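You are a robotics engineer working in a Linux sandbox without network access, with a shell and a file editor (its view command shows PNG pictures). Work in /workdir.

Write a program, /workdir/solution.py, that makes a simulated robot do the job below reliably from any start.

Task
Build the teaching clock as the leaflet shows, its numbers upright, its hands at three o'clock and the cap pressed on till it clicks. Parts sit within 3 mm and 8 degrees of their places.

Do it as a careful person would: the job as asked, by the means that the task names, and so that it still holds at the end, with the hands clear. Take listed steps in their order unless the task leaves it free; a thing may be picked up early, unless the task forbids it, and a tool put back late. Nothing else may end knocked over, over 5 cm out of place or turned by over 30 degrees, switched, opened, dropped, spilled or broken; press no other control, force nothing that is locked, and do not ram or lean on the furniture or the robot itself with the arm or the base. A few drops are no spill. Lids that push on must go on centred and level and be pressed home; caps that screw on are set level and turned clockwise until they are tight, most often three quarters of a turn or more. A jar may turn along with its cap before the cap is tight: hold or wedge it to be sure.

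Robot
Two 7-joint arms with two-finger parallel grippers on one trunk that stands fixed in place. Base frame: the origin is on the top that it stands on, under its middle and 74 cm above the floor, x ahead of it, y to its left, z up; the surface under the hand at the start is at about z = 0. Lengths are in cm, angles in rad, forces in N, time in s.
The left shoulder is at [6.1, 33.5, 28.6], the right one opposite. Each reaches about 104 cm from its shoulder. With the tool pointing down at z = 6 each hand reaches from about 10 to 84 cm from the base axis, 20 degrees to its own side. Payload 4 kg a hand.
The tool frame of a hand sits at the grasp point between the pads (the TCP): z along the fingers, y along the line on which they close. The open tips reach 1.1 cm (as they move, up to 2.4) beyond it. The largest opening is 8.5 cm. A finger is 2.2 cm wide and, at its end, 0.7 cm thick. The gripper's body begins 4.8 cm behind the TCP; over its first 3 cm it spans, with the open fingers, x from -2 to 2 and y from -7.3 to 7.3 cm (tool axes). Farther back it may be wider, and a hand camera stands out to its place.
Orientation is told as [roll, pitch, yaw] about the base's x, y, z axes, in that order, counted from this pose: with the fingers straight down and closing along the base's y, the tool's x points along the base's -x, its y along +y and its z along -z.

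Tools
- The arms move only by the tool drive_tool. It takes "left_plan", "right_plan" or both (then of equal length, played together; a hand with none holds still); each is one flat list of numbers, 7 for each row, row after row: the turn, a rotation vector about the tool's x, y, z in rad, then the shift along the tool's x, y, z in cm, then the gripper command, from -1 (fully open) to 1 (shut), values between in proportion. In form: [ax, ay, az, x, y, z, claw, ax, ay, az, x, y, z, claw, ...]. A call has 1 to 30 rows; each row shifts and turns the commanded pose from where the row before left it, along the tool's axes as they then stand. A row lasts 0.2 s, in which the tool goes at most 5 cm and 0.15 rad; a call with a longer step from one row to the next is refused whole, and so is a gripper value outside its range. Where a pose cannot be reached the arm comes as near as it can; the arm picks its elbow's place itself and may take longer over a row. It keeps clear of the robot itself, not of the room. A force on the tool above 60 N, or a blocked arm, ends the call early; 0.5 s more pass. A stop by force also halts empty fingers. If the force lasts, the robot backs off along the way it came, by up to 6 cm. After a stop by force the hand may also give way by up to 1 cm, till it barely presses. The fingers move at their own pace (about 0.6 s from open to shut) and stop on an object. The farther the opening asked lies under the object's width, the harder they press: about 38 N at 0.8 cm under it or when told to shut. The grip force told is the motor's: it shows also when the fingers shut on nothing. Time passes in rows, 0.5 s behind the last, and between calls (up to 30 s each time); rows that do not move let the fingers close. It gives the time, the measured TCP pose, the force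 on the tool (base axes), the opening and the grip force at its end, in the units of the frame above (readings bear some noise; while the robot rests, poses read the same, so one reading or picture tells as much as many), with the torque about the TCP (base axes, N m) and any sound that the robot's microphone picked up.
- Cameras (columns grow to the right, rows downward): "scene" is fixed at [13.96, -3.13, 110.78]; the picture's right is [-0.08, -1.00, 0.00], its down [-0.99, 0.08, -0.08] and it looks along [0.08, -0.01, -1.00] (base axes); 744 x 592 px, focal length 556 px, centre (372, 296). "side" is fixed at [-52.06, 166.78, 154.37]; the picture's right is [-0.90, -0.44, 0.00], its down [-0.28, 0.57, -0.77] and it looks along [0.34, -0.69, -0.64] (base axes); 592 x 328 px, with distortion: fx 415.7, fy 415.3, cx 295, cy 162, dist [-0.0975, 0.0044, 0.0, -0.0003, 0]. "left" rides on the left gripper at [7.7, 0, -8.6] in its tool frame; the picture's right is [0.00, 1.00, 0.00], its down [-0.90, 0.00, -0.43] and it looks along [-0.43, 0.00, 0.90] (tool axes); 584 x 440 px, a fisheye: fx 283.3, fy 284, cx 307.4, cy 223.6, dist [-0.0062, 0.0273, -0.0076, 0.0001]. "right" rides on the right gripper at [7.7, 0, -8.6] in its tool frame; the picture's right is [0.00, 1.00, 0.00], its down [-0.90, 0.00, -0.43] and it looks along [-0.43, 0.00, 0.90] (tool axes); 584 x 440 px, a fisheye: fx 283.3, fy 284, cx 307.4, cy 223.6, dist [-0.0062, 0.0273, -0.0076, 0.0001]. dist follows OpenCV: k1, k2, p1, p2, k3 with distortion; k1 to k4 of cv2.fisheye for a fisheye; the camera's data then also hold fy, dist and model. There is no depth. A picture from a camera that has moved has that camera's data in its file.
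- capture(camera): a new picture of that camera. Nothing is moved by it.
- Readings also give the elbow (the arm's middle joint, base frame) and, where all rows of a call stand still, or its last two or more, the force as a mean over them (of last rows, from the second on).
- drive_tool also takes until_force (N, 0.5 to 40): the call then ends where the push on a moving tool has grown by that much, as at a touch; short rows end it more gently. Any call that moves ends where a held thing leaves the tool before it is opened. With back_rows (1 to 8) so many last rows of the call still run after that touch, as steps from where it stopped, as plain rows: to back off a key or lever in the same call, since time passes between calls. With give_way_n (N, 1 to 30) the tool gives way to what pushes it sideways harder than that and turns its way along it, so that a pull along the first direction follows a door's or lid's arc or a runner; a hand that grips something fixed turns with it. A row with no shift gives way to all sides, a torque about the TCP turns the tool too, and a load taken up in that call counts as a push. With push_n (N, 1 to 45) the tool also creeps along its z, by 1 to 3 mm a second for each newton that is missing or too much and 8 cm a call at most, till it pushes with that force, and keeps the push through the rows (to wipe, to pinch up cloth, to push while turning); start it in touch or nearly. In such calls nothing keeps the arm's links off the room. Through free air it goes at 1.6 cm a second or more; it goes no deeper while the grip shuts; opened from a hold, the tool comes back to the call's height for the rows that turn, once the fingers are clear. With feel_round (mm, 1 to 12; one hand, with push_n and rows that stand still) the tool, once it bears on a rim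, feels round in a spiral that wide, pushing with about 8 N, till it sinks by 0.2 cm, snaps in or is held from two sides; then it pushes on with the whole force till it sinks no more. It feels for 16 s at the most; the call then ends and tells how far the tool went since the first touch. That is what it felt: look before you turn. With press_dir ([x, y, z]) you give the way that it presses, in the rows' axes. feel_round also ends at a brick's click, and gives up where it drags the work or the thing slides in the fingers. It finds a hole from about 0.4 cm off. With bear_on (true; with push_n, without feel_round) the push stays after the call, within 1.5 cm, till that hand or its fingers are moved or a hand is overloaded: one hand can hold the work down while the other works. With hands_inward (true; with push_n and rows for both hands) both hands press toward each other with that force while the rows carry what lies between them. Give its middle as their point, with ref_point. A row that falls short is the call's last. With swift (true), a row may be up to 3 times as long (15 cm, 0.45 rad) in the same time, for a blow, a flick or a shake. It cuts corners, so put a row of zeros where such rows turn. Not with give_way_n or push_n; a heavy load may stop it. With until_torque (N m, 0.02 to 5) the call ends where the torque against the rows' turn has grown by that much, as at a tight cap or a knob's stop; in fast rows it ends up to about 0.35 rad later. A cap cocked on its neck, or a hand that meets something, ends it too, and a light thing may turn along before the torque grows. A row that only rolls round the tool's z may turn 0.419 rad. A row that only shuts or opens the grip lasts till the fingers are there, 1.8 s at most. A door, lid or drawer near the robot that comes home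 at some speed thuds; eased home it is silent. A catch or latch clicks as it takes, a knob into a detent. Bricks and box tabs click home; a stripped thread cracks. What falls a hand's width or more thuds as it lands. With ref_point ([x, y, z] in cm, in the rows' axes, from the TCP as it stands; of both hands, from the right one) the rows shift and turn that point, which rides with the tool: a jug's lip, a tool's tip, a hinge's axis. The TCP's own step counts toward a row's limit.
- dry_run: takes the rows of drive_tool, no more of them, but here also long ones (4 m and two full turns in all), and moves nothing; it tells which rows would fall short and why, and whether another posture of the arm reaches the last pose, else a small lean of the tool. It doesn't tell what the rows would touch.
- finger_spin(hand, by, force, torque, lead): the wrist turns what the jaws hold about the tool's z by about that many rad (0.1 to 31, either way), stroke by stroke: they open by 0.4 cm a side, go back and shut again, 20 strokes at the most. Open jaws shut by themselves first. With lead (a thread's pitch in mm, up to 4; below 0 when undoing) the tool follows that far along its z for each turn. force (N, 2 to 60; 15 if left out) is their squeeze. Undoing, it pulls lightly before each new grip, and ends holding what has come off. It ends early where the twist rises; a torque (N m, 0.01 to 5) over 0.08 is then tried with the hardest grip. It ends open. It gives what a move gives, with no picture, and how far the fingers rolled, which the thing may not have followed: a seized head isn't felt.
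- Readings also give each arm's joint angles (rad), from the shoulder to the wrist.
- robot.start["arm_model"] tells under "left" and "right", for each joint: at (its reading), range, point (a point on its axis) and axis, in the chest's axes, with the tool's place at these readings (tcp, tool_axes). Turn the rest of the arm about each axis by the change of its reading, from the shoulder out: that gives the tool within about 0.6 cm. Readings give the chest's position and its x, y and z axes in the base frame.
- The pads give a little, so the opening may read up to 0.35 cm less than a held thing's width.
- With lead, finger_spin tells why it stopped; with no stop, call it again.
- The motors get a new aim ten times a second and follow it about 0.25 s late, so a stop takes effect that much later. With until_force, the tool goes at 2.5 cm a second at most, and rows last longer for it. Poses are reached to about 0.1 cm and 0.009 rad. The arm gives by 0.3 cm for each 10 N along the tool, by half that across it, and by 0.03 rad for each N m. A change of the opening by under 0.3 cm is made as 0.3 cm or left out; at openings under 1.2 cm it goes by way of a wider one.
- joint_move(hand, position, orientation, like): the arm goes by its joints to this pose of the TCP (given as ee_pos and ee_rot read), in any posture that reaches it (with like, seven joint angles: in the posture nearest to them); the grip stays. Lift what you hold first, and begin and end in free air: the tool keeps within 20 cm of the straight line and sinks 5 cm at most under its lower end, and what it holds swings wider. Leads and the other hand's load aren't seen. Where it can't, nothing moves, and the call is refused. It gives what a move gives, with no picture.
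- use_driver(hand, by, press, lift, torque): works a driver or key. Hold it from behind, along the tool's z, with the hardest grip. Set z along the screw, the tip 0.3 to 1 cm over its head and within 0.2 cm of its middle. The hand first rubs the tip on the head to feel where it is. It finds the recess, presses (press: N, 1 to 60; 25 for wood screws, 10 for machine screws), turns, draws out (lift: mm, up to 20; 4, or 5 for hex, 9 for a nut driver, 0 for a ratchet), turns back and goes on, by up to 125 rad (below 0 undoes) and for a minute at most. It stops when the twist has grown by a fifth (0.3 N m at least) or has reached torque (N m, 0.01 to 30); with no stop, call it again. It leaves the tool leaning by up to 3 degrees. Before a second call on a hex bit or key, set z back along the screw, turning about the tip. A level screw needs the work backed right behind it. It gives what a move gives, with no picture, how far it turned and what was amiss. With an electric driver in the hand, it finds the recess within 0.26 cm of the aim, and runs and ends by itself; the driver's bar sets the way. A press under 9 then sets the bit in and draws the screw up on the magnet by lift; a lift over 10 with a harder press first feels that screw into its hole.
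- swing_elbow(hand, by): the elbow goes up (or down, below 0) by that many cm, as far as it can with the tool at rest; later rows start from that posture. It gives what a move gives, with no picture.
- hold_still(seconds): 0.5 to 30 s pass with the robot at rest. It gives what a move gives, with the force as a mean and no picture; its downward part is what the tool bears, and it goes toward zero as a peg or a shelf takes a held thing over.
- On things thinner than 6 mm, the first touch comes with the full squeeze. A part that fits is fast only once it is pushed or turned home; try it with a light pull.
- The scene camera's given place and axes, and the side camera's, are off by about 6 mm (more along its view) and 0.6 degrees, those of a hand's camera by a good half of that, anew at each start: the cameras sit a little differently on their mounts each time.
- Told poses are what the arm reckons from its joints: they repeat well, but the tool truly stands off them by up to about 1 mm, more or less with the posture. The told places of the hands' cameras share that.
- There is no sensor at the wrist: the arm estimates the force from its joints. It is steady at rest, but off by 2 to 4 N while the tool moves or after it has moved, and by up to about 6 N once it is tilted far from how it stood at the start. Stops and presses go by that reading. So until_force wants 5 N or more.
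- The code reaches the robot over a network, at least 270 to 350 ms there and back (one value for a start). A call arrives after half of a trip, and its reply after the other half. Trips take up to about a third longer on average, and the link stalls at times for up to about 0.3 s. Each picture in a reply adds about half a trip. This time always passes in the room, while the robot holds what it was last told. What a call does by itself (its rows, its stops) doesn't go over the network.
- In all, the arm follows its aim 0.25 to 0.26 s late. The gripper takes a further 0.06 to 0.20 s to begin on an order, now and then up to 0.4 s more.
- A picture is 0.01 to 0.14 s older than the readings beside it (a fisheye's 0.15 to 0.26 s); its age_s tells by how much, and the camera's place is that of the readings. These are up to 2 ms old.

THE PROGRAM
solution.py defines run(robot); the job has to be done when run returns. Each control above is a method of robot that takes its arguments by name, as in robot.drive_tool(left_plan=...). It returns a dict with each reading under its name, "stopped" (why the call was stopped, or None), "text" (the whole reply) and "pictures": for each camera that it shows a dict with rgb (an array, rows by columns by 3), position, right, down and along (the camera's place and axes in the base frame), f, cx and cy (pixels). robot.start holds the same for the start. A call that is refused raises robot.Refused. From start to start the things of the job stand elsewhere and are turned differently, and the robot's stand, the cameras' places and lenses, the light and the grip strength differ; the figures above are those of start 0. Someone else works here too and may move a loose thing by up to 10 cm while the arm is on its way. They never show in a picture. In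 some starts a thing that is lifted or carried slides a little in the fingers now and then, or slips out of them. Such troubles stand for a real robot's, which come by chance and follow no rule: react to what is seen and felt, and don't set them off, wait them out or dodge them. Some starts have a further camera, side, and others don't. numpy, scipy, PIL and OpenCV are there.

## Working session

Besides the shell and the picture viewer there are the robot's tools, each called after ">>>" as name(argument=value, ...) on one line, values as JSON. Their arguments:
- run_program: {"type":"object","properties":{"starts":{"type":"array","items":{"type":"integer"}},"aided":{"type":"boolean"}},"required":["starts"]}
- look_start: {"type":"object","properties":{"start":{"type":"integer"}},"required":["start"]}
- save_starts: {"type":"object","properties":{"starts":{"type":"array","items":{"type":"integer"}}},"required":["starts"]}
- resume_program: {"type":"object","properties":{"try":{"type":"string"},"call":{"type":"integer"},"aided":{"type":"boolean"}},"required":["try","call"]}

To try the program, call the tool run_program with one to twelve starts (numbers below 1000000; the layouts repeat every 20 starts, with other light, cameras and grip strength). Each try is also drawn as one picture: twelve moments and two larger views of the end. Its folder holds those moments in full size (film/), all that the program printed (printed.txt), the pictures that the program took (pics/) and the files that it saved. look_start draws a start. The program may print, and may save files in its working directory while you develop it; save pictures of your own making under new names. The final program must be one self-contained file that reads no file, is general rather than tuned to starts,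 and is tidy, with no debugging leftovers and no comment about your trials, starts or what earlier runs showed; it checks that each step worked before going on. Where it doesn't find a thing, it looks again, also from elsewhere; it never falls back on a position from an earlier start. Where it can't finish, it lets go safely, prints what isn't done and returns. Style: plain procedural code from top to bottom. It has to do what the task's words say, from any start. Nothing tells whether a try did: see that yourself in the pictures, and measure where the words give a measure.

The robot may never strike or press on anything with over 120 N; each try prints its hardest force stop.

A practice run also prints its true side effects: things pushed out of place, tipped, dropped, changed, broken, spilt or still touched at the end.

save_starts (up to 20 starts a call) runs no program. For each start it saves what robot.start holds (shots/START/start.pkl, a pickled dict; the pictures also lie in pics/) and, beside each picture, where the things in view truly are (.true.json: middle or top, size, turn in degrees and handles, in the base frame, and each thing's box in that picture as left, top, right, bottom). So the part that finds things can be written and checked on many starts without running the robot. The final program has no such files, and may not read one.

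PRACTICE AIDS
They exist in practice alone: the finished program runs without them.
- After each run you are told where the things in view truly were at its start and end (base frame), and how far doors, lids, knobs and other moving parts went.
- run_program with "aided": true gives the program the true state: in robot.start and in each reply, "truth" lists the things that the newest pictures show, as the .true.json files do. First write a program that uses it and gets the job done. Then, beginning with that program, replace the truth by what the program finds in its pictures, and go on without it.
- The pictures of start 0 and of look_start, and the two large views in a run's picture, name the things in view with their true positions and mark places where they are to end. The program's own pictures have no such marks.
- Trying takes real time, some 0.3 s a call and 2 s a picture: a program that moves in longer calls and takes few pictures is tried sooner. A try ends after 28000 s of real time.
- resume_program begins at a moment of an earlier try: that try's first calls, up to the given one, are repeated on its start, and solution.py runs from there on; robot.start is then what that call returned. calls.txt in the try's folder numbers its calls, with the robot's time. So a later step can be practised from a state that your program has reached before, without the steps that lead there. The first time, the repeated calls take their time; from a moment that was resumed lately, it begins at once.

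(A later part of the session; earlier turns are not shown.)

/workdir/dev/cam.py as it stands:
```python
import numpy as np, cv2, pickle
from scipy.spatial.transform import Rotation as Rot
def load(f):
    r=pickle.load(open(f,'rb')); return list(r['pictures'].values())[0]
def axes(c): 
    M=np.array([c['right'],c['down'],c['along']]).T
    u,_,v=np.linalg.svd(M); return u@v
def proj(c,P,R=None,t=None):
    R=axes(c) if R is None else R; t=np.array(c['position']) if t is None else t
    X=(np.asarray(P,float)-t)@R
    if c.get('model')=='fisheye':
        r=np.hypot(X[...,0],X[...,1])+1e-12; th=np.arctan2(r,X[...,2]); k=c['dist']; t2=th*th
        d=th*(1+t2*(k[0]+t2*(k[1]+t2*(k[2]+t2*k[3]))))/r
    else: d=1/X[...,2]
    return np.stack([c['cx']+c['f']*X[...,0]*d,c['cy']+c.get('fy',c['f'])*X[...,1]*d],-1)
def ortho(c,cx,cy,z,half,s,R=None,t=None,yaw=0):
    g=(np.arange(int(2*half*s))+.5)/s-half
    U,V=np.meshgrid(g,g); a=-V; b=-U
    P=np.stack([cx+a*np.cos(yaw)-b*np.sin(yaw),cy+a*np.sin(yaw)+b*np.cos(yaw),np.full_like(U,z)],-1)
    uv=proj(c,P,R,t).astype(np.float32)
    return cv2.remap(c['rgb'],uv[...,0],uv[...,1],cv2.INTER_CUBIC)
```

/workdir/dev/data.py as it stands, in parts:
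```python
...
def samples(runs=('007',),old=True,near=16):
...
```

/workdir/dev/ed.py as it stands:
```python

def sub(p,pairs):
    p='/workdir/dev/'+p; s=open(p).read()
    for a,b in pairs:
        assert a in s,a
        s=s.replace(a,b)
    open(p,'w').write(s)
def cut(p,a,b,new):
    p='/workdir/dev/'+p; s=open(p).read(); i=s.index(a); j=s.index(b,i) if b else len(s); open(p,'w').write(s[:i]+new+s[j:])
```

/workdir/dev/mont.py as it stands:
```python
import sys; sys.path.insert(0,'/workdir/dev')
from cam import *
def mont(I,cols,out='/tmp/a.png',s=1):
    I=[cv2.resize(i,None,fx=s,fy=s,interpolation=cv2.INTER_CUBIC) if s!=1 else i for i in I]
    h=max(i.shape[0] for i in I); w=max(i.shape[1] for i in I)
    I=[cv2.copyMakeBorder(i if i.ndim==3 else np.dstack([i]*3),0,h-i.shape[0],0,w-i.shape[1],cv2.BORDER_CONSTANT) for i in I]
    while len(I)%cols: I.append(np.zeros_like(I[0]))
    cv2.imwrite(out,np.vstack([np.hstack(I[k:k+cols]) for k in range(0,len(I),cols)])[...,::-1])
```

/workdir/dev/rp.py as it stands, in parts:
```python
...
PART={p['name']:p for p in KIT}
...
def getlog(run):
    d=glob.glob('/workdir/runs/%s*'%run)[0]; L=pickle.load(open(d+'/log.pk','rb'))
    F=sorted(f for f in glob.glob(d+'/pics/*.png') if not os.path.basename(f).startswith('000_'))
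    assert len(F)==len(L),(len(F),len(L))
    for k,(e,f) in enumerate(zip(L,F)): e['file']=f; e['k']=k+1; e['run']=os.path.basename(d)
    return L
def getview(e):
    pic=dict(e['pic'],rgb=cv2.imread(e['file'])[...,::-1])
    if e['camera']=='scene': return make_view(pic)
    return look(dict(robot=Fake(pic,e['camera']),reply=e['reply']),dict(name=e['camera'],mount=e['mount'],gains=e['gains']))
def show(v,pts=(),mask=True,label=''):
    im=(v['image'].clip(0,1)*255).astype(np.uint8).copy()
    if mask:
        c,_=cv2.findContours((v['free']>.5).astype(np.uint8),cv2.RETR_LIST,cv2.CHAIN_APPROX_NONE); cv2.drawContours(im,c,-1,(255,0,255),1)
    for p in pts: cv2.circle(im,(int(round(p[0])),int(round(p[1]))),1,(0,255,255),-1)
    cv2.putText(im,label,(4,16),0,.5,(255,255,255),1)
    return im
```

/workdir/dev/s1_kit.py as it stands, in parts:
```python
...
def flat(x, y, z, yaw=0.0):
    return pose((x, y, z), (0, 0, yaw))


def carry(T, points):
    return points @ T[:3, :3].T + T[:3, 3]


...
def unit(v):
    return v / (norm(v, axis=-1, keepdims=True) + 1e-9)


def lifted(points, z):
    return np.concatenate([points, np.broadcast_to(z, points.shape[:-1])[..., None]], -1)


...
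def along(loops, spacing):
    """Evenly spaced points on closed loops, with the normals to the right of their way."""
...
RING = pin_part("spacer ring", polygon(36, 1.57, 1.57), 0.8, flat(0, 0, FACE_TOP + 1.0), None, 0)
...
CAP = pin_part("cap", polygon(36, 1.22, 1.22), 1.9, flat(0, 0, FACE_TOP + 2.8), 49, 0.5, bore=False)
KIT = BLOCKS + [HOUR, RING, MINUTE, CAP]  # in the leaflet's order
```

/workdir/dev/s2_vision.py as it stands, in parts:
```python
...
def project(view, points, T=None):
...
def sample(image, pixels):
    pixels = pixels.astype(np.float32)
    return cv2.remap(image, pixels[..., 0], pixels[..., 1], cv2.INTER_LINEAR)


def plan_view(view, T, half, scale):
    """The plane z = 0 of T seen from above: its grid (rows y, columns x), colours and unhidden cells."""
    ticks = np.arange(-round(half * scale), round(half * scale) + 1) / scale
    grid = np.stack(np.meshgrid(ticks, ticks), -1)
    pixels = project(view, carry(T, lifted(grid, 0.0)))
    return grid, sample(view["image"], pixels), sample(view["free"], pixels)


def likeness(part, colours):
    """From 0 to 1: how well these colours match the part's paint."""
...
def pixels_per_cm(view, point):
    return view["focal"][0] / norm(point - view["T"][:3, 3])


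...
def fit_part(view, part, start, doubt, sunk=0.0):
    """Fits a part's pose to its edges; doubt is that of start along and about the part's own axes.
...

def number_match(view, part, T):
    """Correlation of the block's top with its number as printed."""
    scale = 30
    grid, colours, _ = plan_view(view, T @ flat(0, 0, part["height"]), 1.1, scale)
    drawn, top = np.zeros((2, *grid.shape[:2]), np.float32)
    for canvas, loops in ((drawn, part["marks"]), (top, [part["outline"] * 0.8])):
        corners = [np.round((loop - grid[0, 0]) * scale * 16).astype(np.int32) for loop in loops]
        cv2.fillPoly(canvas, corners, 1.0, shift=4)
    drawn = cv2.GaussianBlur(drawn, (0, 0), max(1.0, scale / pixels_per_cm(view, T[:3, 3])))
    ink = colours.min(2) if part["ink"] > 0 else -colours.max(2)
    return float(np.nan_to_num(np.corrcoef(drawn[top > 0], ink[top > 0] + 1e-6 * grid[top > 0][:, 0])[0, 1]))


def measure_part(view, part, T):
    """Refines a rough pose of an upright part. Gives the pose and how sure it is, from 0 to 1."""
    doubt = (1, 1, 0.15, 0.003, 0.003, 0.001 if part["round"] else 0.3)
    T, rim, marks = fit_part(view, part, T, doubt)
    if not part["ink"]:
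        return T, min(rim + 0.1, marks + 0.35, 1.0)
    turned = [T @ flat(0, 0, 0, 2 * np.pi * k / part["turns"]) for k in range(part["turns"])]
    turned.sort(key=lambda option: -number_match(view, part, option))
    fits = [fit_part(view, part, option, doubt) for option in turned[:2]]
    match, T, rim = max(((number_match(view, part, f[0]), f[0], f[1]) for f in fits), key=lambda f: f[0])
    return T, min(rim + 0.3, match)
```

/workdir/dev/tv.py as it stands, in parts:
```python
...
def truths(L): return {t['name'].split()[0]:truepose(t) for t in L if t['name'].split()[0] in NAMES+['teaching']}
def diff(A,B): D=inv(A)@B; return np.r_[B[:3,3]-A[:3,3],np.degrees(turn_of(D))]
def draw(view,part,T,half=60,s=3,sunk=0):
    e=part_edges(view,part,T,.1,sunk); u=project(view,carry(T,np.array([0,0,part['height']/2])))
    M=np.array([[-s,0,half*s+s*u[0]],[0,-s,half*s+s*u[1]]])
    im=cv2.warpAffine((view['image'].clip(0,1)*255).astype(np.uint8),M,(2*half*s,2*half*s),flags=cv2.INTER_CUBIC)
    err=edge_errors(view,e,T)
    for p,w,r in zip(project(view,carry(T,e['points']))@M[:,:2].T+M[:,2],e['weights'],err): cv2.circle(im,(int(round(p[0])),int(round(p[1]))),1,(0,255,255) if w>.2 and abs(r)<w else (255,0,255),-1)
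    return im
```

```bash
cd /workdir; cat dev/tv.py dev/data.py; ls runs/008_start0 runs/008_start0/pics | head -30
```

```text
import sys,pickle,time,json,glob; sys.path.insert(0,'/workdir/dev')
exec(open('/workdir/dev/s1_kit.py').read()); exec(open('/workdir/dev/s2_vision.py').read())
from mont import mont,load
np.set_printoptions(precision=3,suppress=True,linewidth=170)
NAMES=['square','oval','triangle','diamond','pentagon','trapezium','oblong','octagon','half-round','slanted','hexagon','round','hour','spacer','minute','cap']
def truepose(t):
    n=t['name'].split()[0]
    if n=='teaching': return flat(*t['centre'][:2],0,np.radians(t['yaw']))
    p=KIT[NAMES.index(n)]; o=p['outline']; yaw=np.radians(t['yaw']+(90 if n in('hour','minute') else 0))
    return flat(*t['centre'][:2],t['foot_top_z'][0],yaw)@flat(*(-(o.max(0)+o.min(0))/2),0)
def truths(L): return {t['name'].split()[0]:truepose(t) for t in L if t['name'].split()[0] in NAMES+['teaching']}
def diff(A,B): D=inv(A)@B; return np.r_[B[:3,3]-A[:3,3],np.degrees(turn_of(D))]
def draw(view,part,T,half=60,s=3,sunk=0):
    e=part_edges(view,part,T,.1,sunk); u=project(view,carry(T,np.array([0,0,part['height']/2])))
    M=np.array([[-s,0,half*s+s*u[0]],[0,-s,half*s+s*u[1]]])
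    im=cv2.warpAffine((view['image'].clip(0,1)*255).astype(np.uint8),M,(2*half*s,2*half*s),flags=cv2.INTER_CUBIC)
    err=edge_errors(view,e,T)
    for p,w,r in zip(project(view,carry(T,e['points']))@M[:,:2].T+M[:,2],e['weights'],err): cv2.circle(im,(int(round(p[0])),int(round(p[1]))),1,(0,255,255) if w>.2 and abs(r)<w else (255,0,255),-1)
    return im
# standing-part samples: (view, part, true pose)
def samples(runs=('007',),old=True,near=16):
    S=[]
    if old:
      for run in ('005_start16','005_start17'):
        d='/workdir/runs/%s/'%run; ld=lambda f: pickle.load(open(d+f+'.pkl','rb'))
        for h in ('left','right'):
            P=[ld(f'face_{h}{k}') for k in (0,2,3,4)]; face=truths(P[0]['truth'])['teaching']
            m,f=calibrate([make_view(p['pictures'][h]) for p in P],face)
            for n in NAMES:
                for kind in ('top_','obl_'):
                    p=ld(kind+n)
                    if h not in p['pictures']: continue
                    v=look(dict(robot=Fake(p['pictures'][h],h),reply=p['last']),dict(name=h,mount=m,gains=1.0))
                    for n2,T in truths(p['truth']).items():
                        if n2!='teaching': S.append((v,KIT[NAMES.index(n2)],T))
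    for run in runs:
        for e in getlog(run):
            if e['camera']=='scene' or not e['truth'] or not ('pick' in e['who'] or 'locate' in e['who']) : continue
            v=getview(e)
            for t in e['truth']:
                n2=t['name'].split()[0]
                if n2 in NAMES and t['tilt']==0 and t['foot_top_z'][0]<.5: S.append((v,KIT[NAMES.index(n2)],truepose(t)))
    out=[]
    for v,p,T in S:
        c=carry(T,np.array([0,0,p['height']])); d=v['T'][:3,3]-c
        if norm(d)<near and d[2]>.75*norm(d) and sample(v['free'],project(v,carry(T,lifted(p['outline'],p['height'])))[None]).mean()>.7: out.append((v,p,T))
    return out
runs/008_start0:
calls.txt
film
film.png
log.pk
pics
printed.txt
solution.py

runs/008_start0/pics:
000_left.json
000_left.png
000_right.json
000_right.png
000_scene.json
000_scene.png
000_side.json
000_side.png
004_left.json
004_left.png
006_left.json
006_left.png
010_left.json
010_left.png
015_left.json
015_left.png
020_left.json
020_left.png
026_right.json
026_right.png
```

```bash
cd /workdir; cat > /tmp/a.py <<'E'
exec(open('/workdir/dev/rp.py').read())
L=getlog('008_start0'); L9=getlog('008_start9'); L15=getlog('008_start15')
ims=[]
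for e in (L[19],L[20],L[21],L[35],L9[18]):
    v=getview(e); ims.append(show(v,label=e['run']+' %d'%e['k']))
    T=truths(e['truth']).get('triangle')
    if T is not None:
        r=measure_part(v,PART['block 3'],T); print(e['k'],diff(T,r[0]),r[1],fit_part(v,PART['block 3'],T,(1,1,.15,.003,.003,.3))[1:], number_match(v,PART['block 3'],r[0]))
        ims.append(cv2.resize(draw(v,PART['block 3'],r[0],half=73),(584,440)))
mont(ims[:8],4)
E
cat dev/mont.py; python3 /tmp/a.py; grep -n "cap" runs/008_start15/printed.txt | cut -c1-250 | head
```

```text
import sys; sys.path.insert(0,'/workdir/dev')
from cam import *
def mont(I,cols,out='/tmp/a.png',s=1):
    I=[cv2.resize(i,None,fx=s,fy=s,interpolation=cv2.INTER_CUBIC) if s!=1 else i for i in I]
    h=max(i.shape[0] for i in I); w=max(i.shape[1] for i in I)
    I=[cv2.copyMakeBorder(i if i.ndim==3 else np.dstack([i]*3),0,h-i.shape[0],0,w-i.shape[1],cv2.BORDER_CONSTANT) for i in I]
    while len(I)%cols: I.append(np.zeros_like(I[0]))
    cv2.imwrite(out,np.vstack([np.hstack(I[k:k+cols]) for k in range(0,len(I),cols)])[...,::-1])
20 [  0.403   0.575   0.009  -0.     -0.    128.744] -0.21572862334917406 (np.float64(0.1896551724137931), np.float64(0.0)) -0.21572862334917406
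21 [ 0.082  0.047 -0.004  0.05  -0.104 -0.619] 0.9927685550214911 (np.float64(0.9701492537313433), np.float64(1.0)) 0.9927685550214911
22 [ 0.063  0.001 -0.049 -0.025 -0.024 -0.518] 0.5590395420475024 (np.float64(0.86), np.float64(1.0)) 0.5590395420475024
36 [ 0.092 -0.001  0.019 -0.07  -0.017 -0.55 ] 0.5517598871570937 (np.float64(0.8421052631578947), np.float64(1.0)) 0.5517598871570937
19 [-0.01  -0.073 -0.043 -0.009 -0.04   0.225] 0.7143000564224927 (np.float64(0.97), np.float64(1.0)) 0.7143000564224927
39:    saw block 1 [ 26.54 -21.41   0.4    0.     0.   -52.71] {'block 1': '[ 26.54 -21.41   0.4  -52.71]', 'block 3': '[ 33.68 -28.03   0.4  -72.53]', 'block 5': '[  33.96  -34.89    0.4  -166.52]', 'block 6': '[  26.8   -28.29    0.4  -107.53]', 'b
470:===== cap
471:  plan cap [ 40.19 -20.25   0.4    0.     0.     0.  ] 300 [('right', 300.0, 0.3, 0, -0.86), ('right', 315.0, 0.3, 0, -0.84)]
476:    saw cap [ 40.39 -20.25   0.4    0.     0.     0.  ] {}
501:    saw cap None {}
505:    saw cap None {}
511:    saw cap None {}
515:    saw cap None {}
520:    saw cap None {}
524:    saw cap None {}
```

View /tmp/a.png

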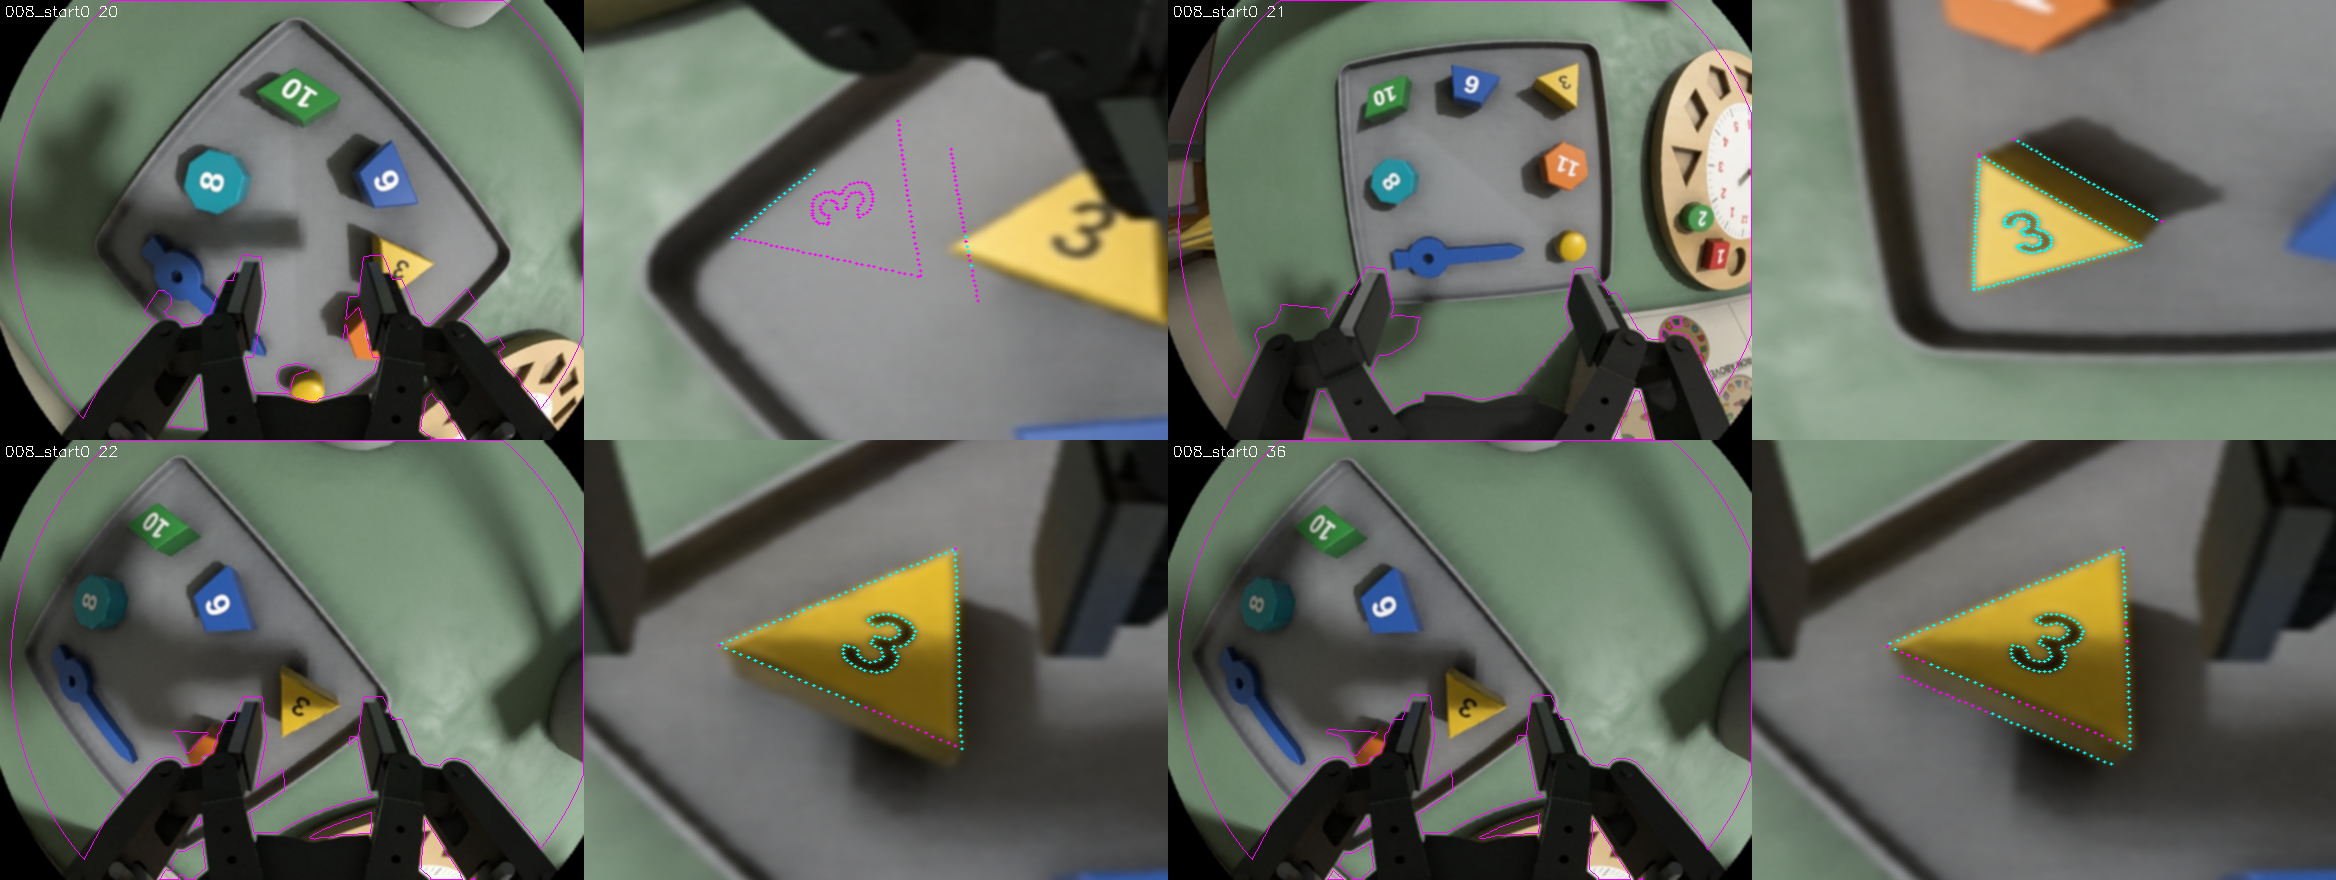

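```bash
cd /workdir; sed -n 470,502p runs/008_start15/printed.txt | cut -c1-200; grep -n "block 2" runs/008_start4/printed.txt | head -3 | cut -c1-80; sed -n '/===== block 2/,/#71/p' runs/008_start4/printed.txt | cut -c1-220; cat > /tmp/a.py <<'E'
exec(open('/workdir/dev/rp.py').read())
L=getlog('008_start15')
k=[i for i,e in enumerate(L) if e['part']=='cap'][0]
mont([show(getview(e),label=str(e['k'])) for e in L[k:k+6]],3)
E
python3 /tmp/a.py
```

```text
===== cap
  plan cap [ 40.19 -20.25   0.4    0.     0.     0.  ] 300 [('right', 300.0, 0.3, 0, -0.86), ('right', 315.0, 0.3, 0, -0.84)]
  #299 t620 drive r rise<travel<pick<install [31.54  1.99 14.03] F [ 0.1 -0.5 -0.6] gap 3.88 0.0  
  #300 t625 joint r travel<pick<install [ 39.72 -20.51  14.02] F [ 0.5  0.5 -1.1] gap 3.88 0.1 [-0.66  0.63 -1.36  2.29  1.14  0.69 -0.94]  
  #301 t627 drive r travel<pick<install [ 39.76 -20.47   7.42] F [0.8 0.  0.1] gap 3.88 0.0  
  #302 PIC69 right look<pick<install
    saw cap [ 40.39 -20.25   0.4    0.     0.     0.  ] {}
  #304 t631 drive r pick<install [ 39.91 -20.53   3.88] F [ 0.9 -0.7  0.1] gap 3.88 0.1  
  #305 t632 drive r set_gap<pick<install [ 39.96 -20.51   3.91] F [ 1.  -0.6 -0.1] gap 2.55 31.7  
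  pick ok
  #306 t635 drive r install [31.3   1.75 10.14] F [ 1.7 -0.5 -0.3] gap 2.55 32.1  
  #307 PIC70 right look<insert<install
    fit held_pose [ 0.02 -0.12  0.08 -0.11  0.12  0.  ] [0.73 1.  ]
  held [ 0.02 -0.12  0.08 -0.11  0.12  0.  ]
    face [-0.02  0.   -0.    0.1   0.04 -0.03] 280
  #308 t637 drive r insert<install [31.3   1.78  9.62] F [ 1.4  0.  -0.6] gap 2.55 31.3  
  #309 t640 drive r insert<install [31.41  1.82  8.46] F [5.1 0.  2.1] gap 2.55 31.9  
  insert True
  #310 t645 drive r install [31.44  1.84  7.36] F [ 0.9 -5.4 22.3] gap 2.55 31.8  {'heard': 'snap'}
  #311 t646 drive r install [31.45  1.85  7.36] F [ 0.9 -5.4 21.9] gap 2.55 31.5  
  #312 t648 drive r set_gap<let_go<install [31.43  1.83  7.34] F [ 0.9 -0.1 -0.6] gap 3.27 0.0  
  #313 t649 drive r let_go<install [31.29  1.81  9.33] F [ 0.9 -0.7 -0.7] gap 3.27 0.1  
  #314 PIC71 right look<install
    face [-0.02 -0.02 -0.    0.06  0.03  0.01] 275
    fit is_seated [-0.08  0.25  0.58 -1.31 -0.52  0.  ] [0.73 1.  ]
  seated False
  #315 t651 drive r rise<travel<park<take_turn<look_fr [31.33  1.78 14.05] F [ 0.3 -0.5 -0.1] gap 3.27 0.1  
  #316 t664 joint r travel<park<take_turn<look_from<lo [ 30.02 -49.99  20.02] F [ 0.5  1.3 -0.2] gap 3.27 0.1 [-1.44  0.66 -1.25  1.86  0.48  1.37  2.44]  
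  #317 t669 joint l travel<look_from<look_at<locate<in [37.37  2.02 13.95] F [2.8 3.9 1.7] gap 3.95 0.1 [ 0.13  0.85 -0.98  1.57  0.5   1.22  1.96]  
  #318 t670 drive l travel<look_from<look_at<locate<in [37.39  2.09 13.69] F [2.  3.2 2.2] gap 8.47 0.0  
  #319 PIC72 left look<look_from<look_at<locate<install
    saw cap None {}
  #320 t676 joint l travel<look_from<look_at<locate<in [33.85  7.21 13.98] F [2.4 1.7 2.5] gap 8.47 0.1 [-0.23  0.69 -1.18  2.03  0.6   0.78  0.71]  
44:    saw block 2 [  23.86   40.97    0.4    -0.     -0.   -125.88] {'block 2':
73:===== block 2
74:  plan block 2 [  23.86   40.97    0.4    -0.     -0.   -125.88] 4 [('left', 
===== block 2
  plan block 2 [  23.86   40.97    0.4    -0.     -0.   -125.88] 4 [('left', 180.0, 0.3, 0, 0.48), ('left', 180.0, 0.45, 0, 0.62)]
  #57 t140 drive r rise<travel<park<take_turn<pick [31.38  6.52 14.  ] F [-0.7  0.8  1.5] gap 3.72 0.1  
  #58 t145 joint r travel<park<take_turn<pick<install [ 29.94 -49.97  20.01] F [ 1.5  0.8 -0.3] gap 3.67 0.1 [-1.44  0.66 -1.25  1.87  0.48  1.36  2.45]  
  #59 t148 joint l travel<pick<install [24.27 40.7  13.96] F [-0.6  1.   2.1] gap 8.51 0.1 [-1.07  0.64 -1.41  2.33  0.77  1.19  2.9 ]  
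  #60 t149 drive l travel<pick<install [24.19 40.62  7.19] F [-4.3  0.3  0.1] gap 5.43 0.1  
  #61 PIC16 left look<pick<install
    saw block 2 [  23.89   40.93    0.4    -0.     -0.   -126.03] {}
  #63 t153 drive l pick<install [24.29 40.58  4.18] F [-1.1 -0.7  2.3] gap 5.43 0.0  
  #64 t155 drive l set_gap<pick<install [24.29 40.59  4.21] F [-1.1 -0.8  2.2] gap 4.0 25.1  
  pick ok
  #65 t159 drive l install [27.13  6.86  8.01] F [-0.3  2.7 -1.4] gap 0.0 19.3 stopped in row 17 (left hand): the held thing left the tool; the commanded pose is now the measured one 
  insert False
  #66 t161 drive l set_gap<let_go<install [27.13  6.82  7.99] F [ 0.3  1.  -0.1] gap 4.79 0.1  
  #67 t162 drive l let_go<install [27.14  6.88 11.02] F [-3.5  0.2 -0.1] gap 4.79 0.0  
  #68 t164 drive l rise<travel<look_from<look_at<loca [27.14  6.92 14.01] F [-1.9  0.   0.6] gap 8.48 0.0  
  #69 t165 joint l travel<look_from<look_at<locate<in [32.17  7.   14.04] F [-1.9  1.4  1.6] gap 8.48 0.0 [-0.01  0.77 -1.08  1.81  0.51  1.12  1.9 ]  
  #70 t167 drive l travel<look_from<look_at<locate<in [32.11  6.99 13.72] F [0.  2.1 0.6] gap 8.48 0.0  
  #71 PIC17 left look<look_from<look_at<locate<install
```

View /tmp/a.png

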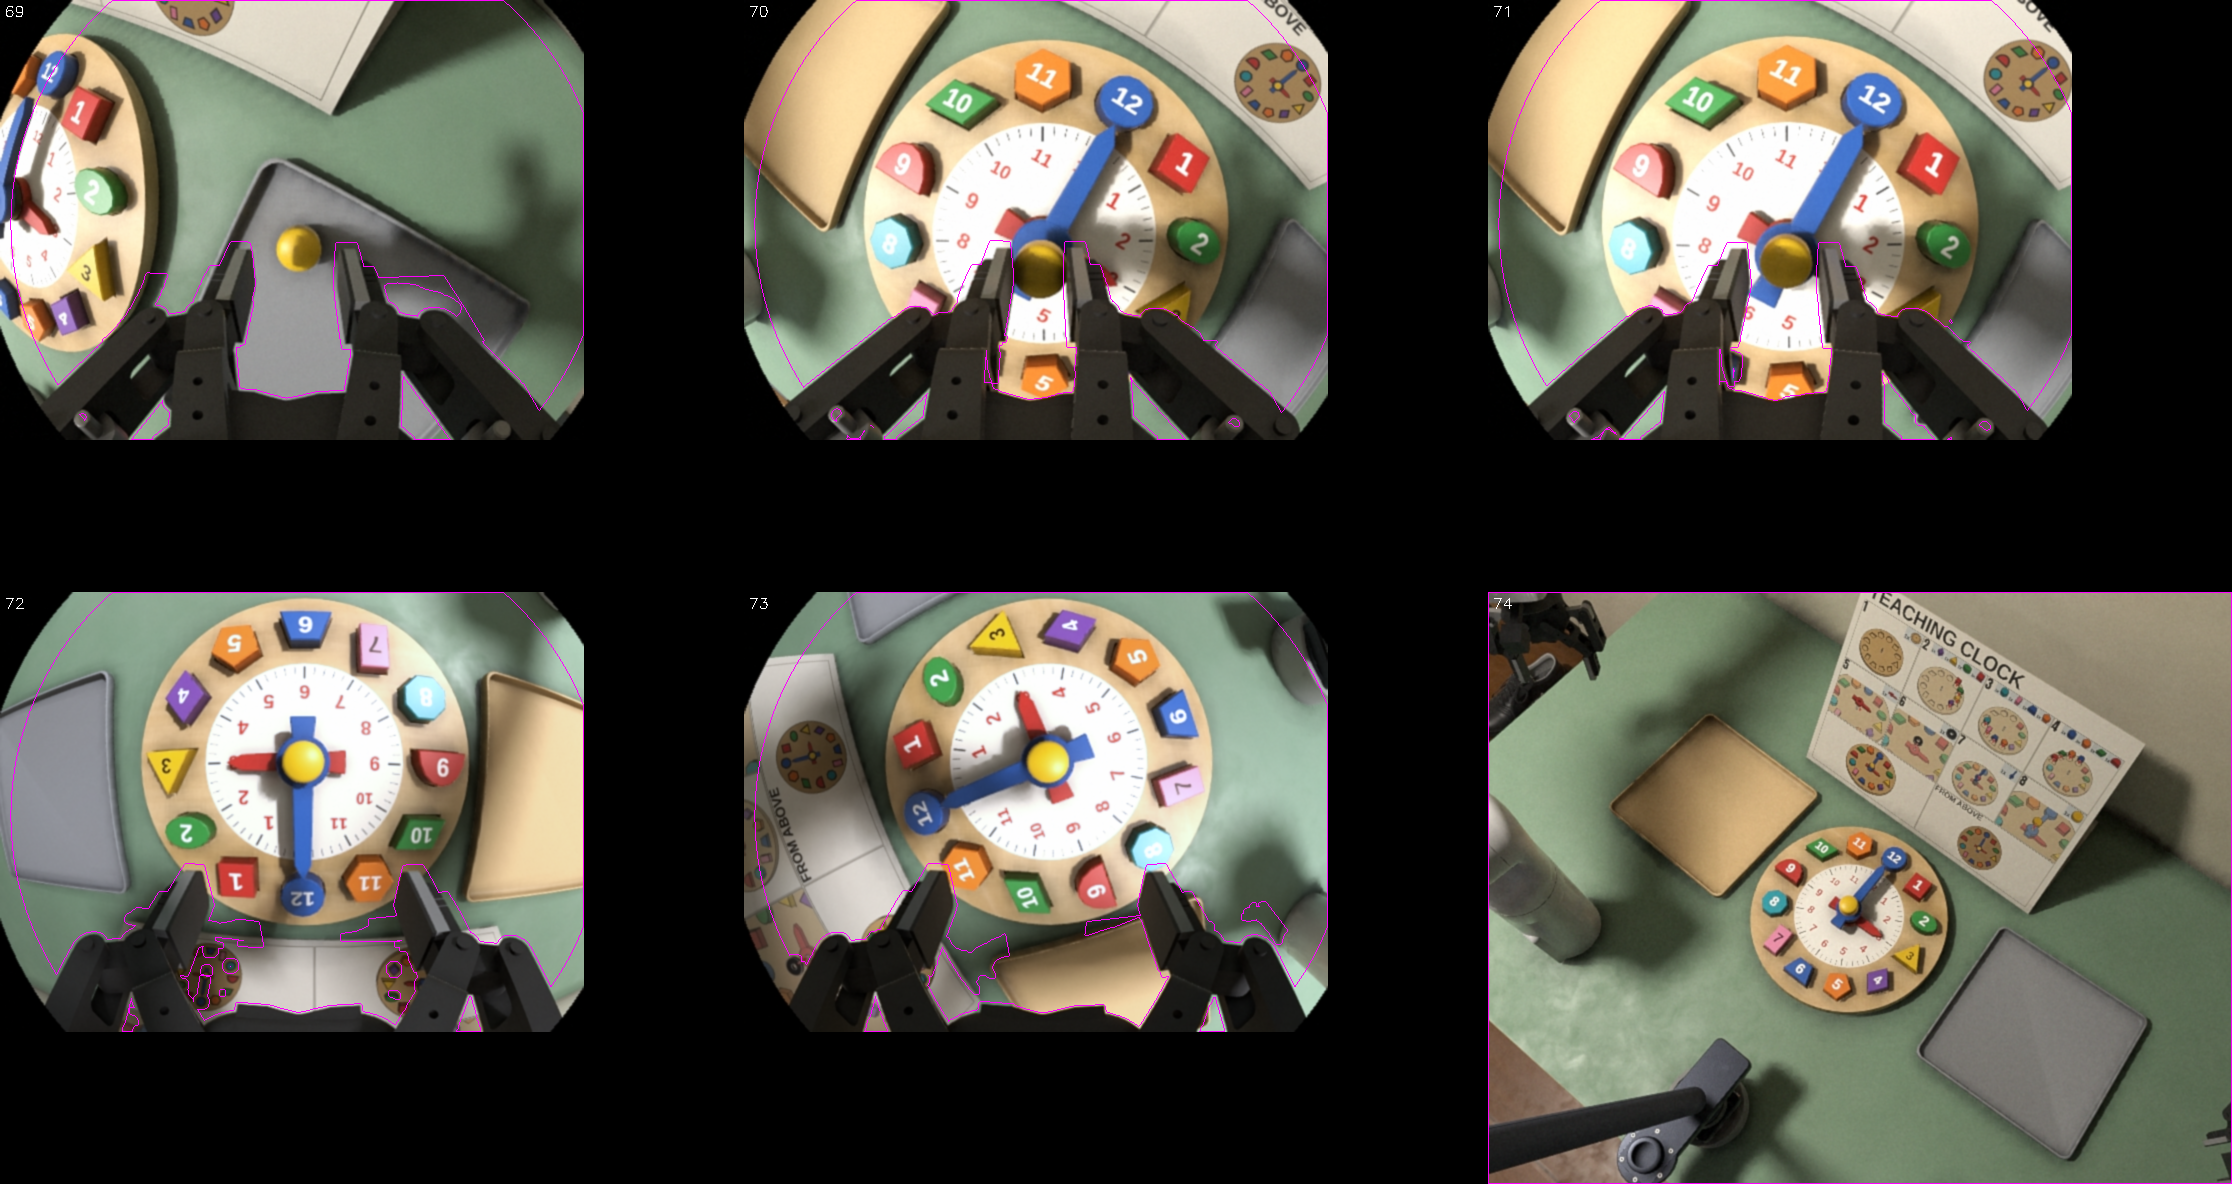

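```bash
cd /workdir
cat > /tmp/t1.py <<'E'
exec(open('/workdir/dev/rp.py').read()); exec(open('/workdir/dev/data.py').read())
S=samples(('007','008_start0','008_start4','008_start9','008_start15'),near=26)
print(len(S))
import random; random.seed(0)
def nm(view, part, T, mode):
    scale = 30
    grid, colours, free = plan_view(view, T @ flat(0, 0, part["height"]), 1.1, scale)
    drawn, top = np.zeros((2, *grid.shape[:2]), np.float32)
    for canvas, loops in ((drawn, part["marks"]), (top, [part["outline"] * 0.8])):
        corners = [np.round((loop - grid[0, 0]) * scale * 16).astype(np.int32) for loop in loops]
        cv2.fillPoly(canvas, corners, 1.0, shift=4)
    drawn = cv2.GaussianBlur(drawn, (0, 0), max(1.0, scale / pixels_per_cm(view, T[:3, 3])))
    ink = colours.min(2) if part["ink"] > 0 else -colours.max(2)
    top=top*(free>.5)
    if top.sum()<50: return 0
    if mode==1:
        ink=np.log(abs(ink)+.05)*part['ink']
    if mode==2:
        k=cv2.getStructuringElement(cv2.MORPH_ELLIPSE,(17,17))
        ink=np.log(abs(ink)+.1)*part['ink']; ink=cv2.morphologyEx(ink,cv2.MORPH_TOPHAT,k)
    if mode in (1,3):
        if mode==3: ink=np.log(abs(ink)+.2)*part['ink']
        hp=lambda a: a-cv2.GaussianBlur(a*top,(0,0),6)/(cv2.GaussianBlur(top,(0,0),6)+1e-6)
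        ink,drawn=hp(ink),hp(drawn)
    return float(np.nan_to_num(np.corrcoef(drawn[top > 0], ink[top > 0] + 1e-6 * grid[top > 0][:, 0])[0, 1]))
def paint(view,part,T):
    c=sample(view['image'],project(view,carry(T,lifted(along([part['outline']*.8],.1)[0],part['height'])))[None])
    h,s,v=cv2.cvtColor(np.median(c,1)[None].astype(np.float32),cv2.COLOR_RGB2HSV)[0,0]; return h,s,v
R=[];W=[];C={}
random.shuffle(S)
for v,p,T in S:
    if not p['ink']: continue
    d=(1,1,.15,.003,.003,.3)
    T2,rim,mk=fit_part(v,p,T,d)
    if norm(T2[:2,3]-T[:2,3])>.4: continue
    R.append([nm(v,p,T2,m) for m in range(4)]+[rim,mk]); C.setdefault(p['name'],[]).append(paint(v,p,T2))
    if p['turns']>1 and len(W)<500:
        k=random.randrange(1,p['turns']) if random.random()<.5 else max(1,p['turns']//2)
        T3,rim,mk=fit_part(v,p,T2@flat(0,0,0,2*np.pi*k/p['turns']),d)
        W.append([nm(v,p,T3,m)-r for m,r in zip(range(4),R[-1])]+[KIT.index(p)+1,k]+[nm(v,p,T3,m) for m in range(4)])
R=np.array(R);W=np.array(W)
print(len(R)); print(np.percentile(R,[0,1,2,5,10,50],axis=0)); print(np.percentile(W,[50,90,95,99,100],axis=0)); print(W[np.argsort(-W[:,3])[:8]])
for k in C: print(k,np.percentile(((np.array(C[k])+[30,0,0])%[360,9,9]-[30,0,0]),[0,3,50,97,100],axis=0).T.round(2).tolist())
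E
time python3 /tmp/t1.py
```

```text
848
715
[[ 0.003  0.03  -0.141  0.03   0.057  0.   ]
 [ 0.55   0.648  0.817  0.65   0.501  0.399]
 [ 0.601  0.814  0.917  0.859  0.646  0.912]
 [ 0.89   0.875  0.942  0.902  0.715  0.941]
 [ 0.945  0.909  0.95   0.929  0.799  0.966]
 [ 0.986  0.953  0.973  0.963  0.968  1.   ]]
[[-0.386 -0.691 -0.412 -0.712  8.     2.     0.575  0.219  0.549  0.213]
 [-0.045 -0.101 -0.045 -0.105 11.     4.     0.909  0.792  0.901  0.828]
 [-0.019 -0.054 -0.03  -0.057 12.     7.     0.973  0.87   0.954  0.888]
 [-0.014 -0.037 -0.023 -0.039 12.     8.     0.978  0.891  0.963  0.908]
 [ 0.025 -0.     0.091 -0.    12.    10.     0.983  0.943  0.97   0.955]]
[[-0.    -0.    -0.    -0.    12.     1.     0.983  0.943  0.97   0.955]
 [-0.044 -0.01  -0.044 -0.01   7.     1.     0.028  0.02   0.04   0.02 ]
 [ 0.014 -0.013  0.028 -0.014  8.     4.     0.017  0.087 -0.112  0.083]
 [ 0.025 -0.021  0.091 -0.021  5.     2.     0.382  0.045  0.443  0.045]
 [-0.014 -0.034 -0.02  -0.036  8.     4.     0.981  0.896  0.968  0.915]
 [-0.015 -0.037 -0.023 -0.039  8.     4.     0.98   0.893  0.963  0.912]
 [-0.015 -0.037 -0.024 -0.04   8.     4.     0.98   0.894  0.963  0.912]
 [-0.014 -0.038 -0.024 -0.04   8.     4.     0.979  0.866  0.954  0.896]]
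block 1 [[1.28, 1.61, 2.72, 6.32, 9.56], [0.36, 0.38, 0.7, 0.76, 0.76], [0.38, 0.43, 0.86, 1.0, 1.0]]
block 6 [[158.58, 216.25, 219.68, 224.51, 226.87], [0.08, 0.31, 0.59, 0.73, 0.74], [0.24, 0.6, 0.76, 0.96, 0.99]]
block 11 [[24.03, 24.54, 27.13, 29.96, 47.12], [0.17, 0.36, 0.7, 0.82, 0.83], [0.78, 0.83, 0.92, 1.0, 1.0]]
block 7 [[-27.3, -26.66, -14.38, 327.25, 328.28], [0.0, 0.01, 0.26, 0.42, 0.43], [0.49, 0.56, 0.95, 1.0, 1.01]]
block 10 [[118.38, 119.84, 126.04, 131.24, 131.41], [0.46, 0.46, 0.54, 0.59, 0.6], [0.42, 0.45, 0.6, 0.65, 0.68]]
block 3 [[43.51, 44.36, 47.0, 50.91, 51.97], [0.54, 0.55, 0.76, 0.84, 0.85], [0.46, 0.47, 0.9, 1.0, 1.0]]
block 8 [[74.75, 180.89, 188.53, 189.86, 189.94], [0.0, 0.62, 0.75, 0.81, 0.82], [0.3, 0.53, 0.67, 0.75, 0.82]]
block 9 [[-0.99, 0.44, 3.97, 7.85, 11.25], [0.33, 0.33, 0.64, 0.78, 0.78], [0.32, 0.37, 0.89, 1.0, 1.0]]
block 5 [[23.61, 24.06, 34.4, 109.58, 117.4], [0.03, 0.04, 0.37, 0.76, 0.77], [0.67, 0.81, 0.96, 1.0, 1.0]]
block 4 [[266.44, 267.79, 276.94, 289.09, 290.79], [0.25, 0.31, 0.47, 0.51, 0.51], [0.22, 0.29, 0.6, 0.93, 1.03]]
block 12 [[215.76, 216.6, 219.11, 221.39, 221.88], [0.43, 0.49, 0.64, 0.7, 0.7], [0.31, 0.32, 0.55, 0.95, 0.97]]
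block 2 [[98.22, 107.22, 118.41, 127.31, 127.61], [0.18, 0.25, 0.49, 0.56, 0.57], [0.23, 0.26, 0.66, 0.91, 0.95]]
real	1m3.767s
user	0m59.059s
sys	0m1.943s
```

```bash
cd /workdir; cat > /tmp/e.py <<'E'
exec(open('/workdir/dev/ed.py').read())
cut('s2_vision.py','def number_match','def measure_part','''def number_match(view, part, T):
    """Correlation of the block's top with its number as printed, whatever shadows lie on it."""
    scale = 30
    grid, colours, free = plan_view(view, T @ flat(0, 0, part["height"]), 1.1, scale)
    drawn, top = np.zeros((2, *grid.shape[:2]), np.float32)
    for canvas, loops in ((drawn, part["marks"]), (top, [part["outline"] * 0.8])):
        corners = [np.round((loop - grid[0, 0]) * scale * 16).astype(np.int32) for loop in loops]
        cv2.fillPoly(canvas, corners, 1.0, shift=4)
    top *= free > 0.5
    if (drawn * top).sum() < 0.6 * drawn.sum():
        return 0.0
    drawn = cv2.GaussianBlur(drawn, (0, 0), max(1.0, scale / pixels_per_cm(view, T[:3, 3])))
    ink = np.log(colours.min(2) + 0.1) if part["ink"] > 0 else -np.log(colours.max(2) + 0.1)
    ink = cv2.morphologyEx(ink, cv2.MORPH_TOPHAT, cv2.getStructuringElement(cv2.MORPH_ELLIPSE, (17, 17)))
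    strokes = [(image - cv2.GaussianBlur(image * top, (0, 0), 8) / (cv2.GaussianBlur(top, (0, 0), 8) + 1e-6))[top > 0]
               for image in (drawn, ink)]
    return float(unit(strokes[0]) @ unit(strokes[1]))


def other_paint(view, part, T):
    """Whether the part's top clearly has another hue than its paint, which glare can only bleach."""
    spots = carry(T, lifted(along([part["outline"] * 0.8], 0.1)[0], part["height"]))
    colour = np.median(sample(view["image"], project(view, spots)[None]), 1, keepdims=True)
    return np.ptp(colour) > 0.25 * colour.max() and likeness(part, colour)[0, 0] < 0.05


''')
sub('s2_vision.py',[('''    T, rim, marks = fit_part(view, part, T, doubt)
    if not part["ink"]:
''','''    T, rim, marks = fit_part(view, part, T, doubt)
    if other_paint(view, part, T):
        return T, 0.0
    if not part["ink"]:
''')])
E
python3 /tmp/e.py; cat > /tmp/t1.py <<'E'
exec(open('/workdir/dev/rp.py').read()); exec(open('/workdir/dev/data.py').read())
S=samples(('007','008_start0','008_start4','008_start9','008_start15'),near=26)
import random; random.seed(0); random.shuffle(S)
R=[];W=[];X=[];bad=[]
for v,p,T in S:
    T2,s=measure_part(v,p,T); d=diff(T,T2)
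    R.append([KIT.index(p),s,norm(d[:2]),d[2],0 if p['round'] else d[5]])
    if s<.75 or abs(R[-1][4])>3: bad.append(draw(v,p,T2,half=45,s=2)); cv2.putText(bad[-1],'%s %.2f %d'%(p['name'][-4:],s,R[-1][4]),(2,14),0,.5,(255,255,0),1)
    if p['name']=='block 8':
        T3=fit_part(v,p,T2@flat(0,0,0,np.pi),(1,1,.15,.003,.003,.3))[0]; W.append(number_match(v,p,T2)-number_match(v,p,T3))
    if len(X)<400:
        q=random.choice([q for q in KIT if q is not p and (q['hue']==p['hue'] or random.random()<.15 or (q['hue'] and p['hue'] and abs(q['hue']-p['hue'])<25))] or [CAP if p is not CAP else RING])
        X.append((round(measure_part(v,q,T@flat(0,0,0,random.random()*6.28))[1],2),p['name'],q['name']))
R=np.array(R)
for k in range(16):
    r=R[R[:,0]==k]
    if len(r): print(KIT[k]['name'],len(r),np.percentile(r[:,1],[0,5,20,50]))
print('8 margin',np.sort(W)[:8]); print(sorted(X)[::-1][:12])
mont(bad[:60],10)
E
time python3 /tmp/t1.py
```

```text
block 1 29 [0.852 0.894 0.907 0.933]
block 2 28 [0.    0.926 0.947 0.963]
block 3 54 [0.045 0.926 0.94  0.946]
block 4 32 [0.866 0.893 0.935 0.961]
block 5 26 [0.    0.    0.    0.823]
block 6 140 [-0.082  0.936  0.946  0.955]
block 7 23 [0.026 0.304 0.939 0.947]
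block 8 105 [0.018 0.901 0.946 0.975]
block 9 34 [0.915 0.927 0.952 0.961]
block 10 118 [0.933 0.958 0.974 0.977]
block 11 99 [0.    0.932 0.945 0.954]
block 12 28 [0.923 0.938 0.952 0.963]
hour hand 19 [0.983 0.983 0.999 1.   ]
spacer ring 27 [0.539 0.682 0.737 0.891]
minute hand 86 [0.85  0.974 1.    1.   ]
8 margin [-0.034  0.046  0.051  0.053  0.053  0.056  0.056  0.057]
[(np.float64(0.68), 'block 7', 'cap'), (np.float64(0.53), 'block 6', 'block 8'), (0.53, 'block 6', 'block 12'), (np.float64(0.52), 'block 12', 'minute hand'), (np.float64(0.51), 'block 6', 'block 8'), (0.49, 'block 6', 'block 12'), (0.49, 'block 6', 'block 12'), (0.49, 'block 6', 'block 12'), (0.49, 'block 6', 'block 12'), (np.float64(0.48), 'block 7', 'spacer ring'), (0.48, 'block 6', 'block 12'), (np.float64(0.48), 'block 3', 'cap')]
real	1m36.690s
user	1m34.646s
sys	0m1.216s
```

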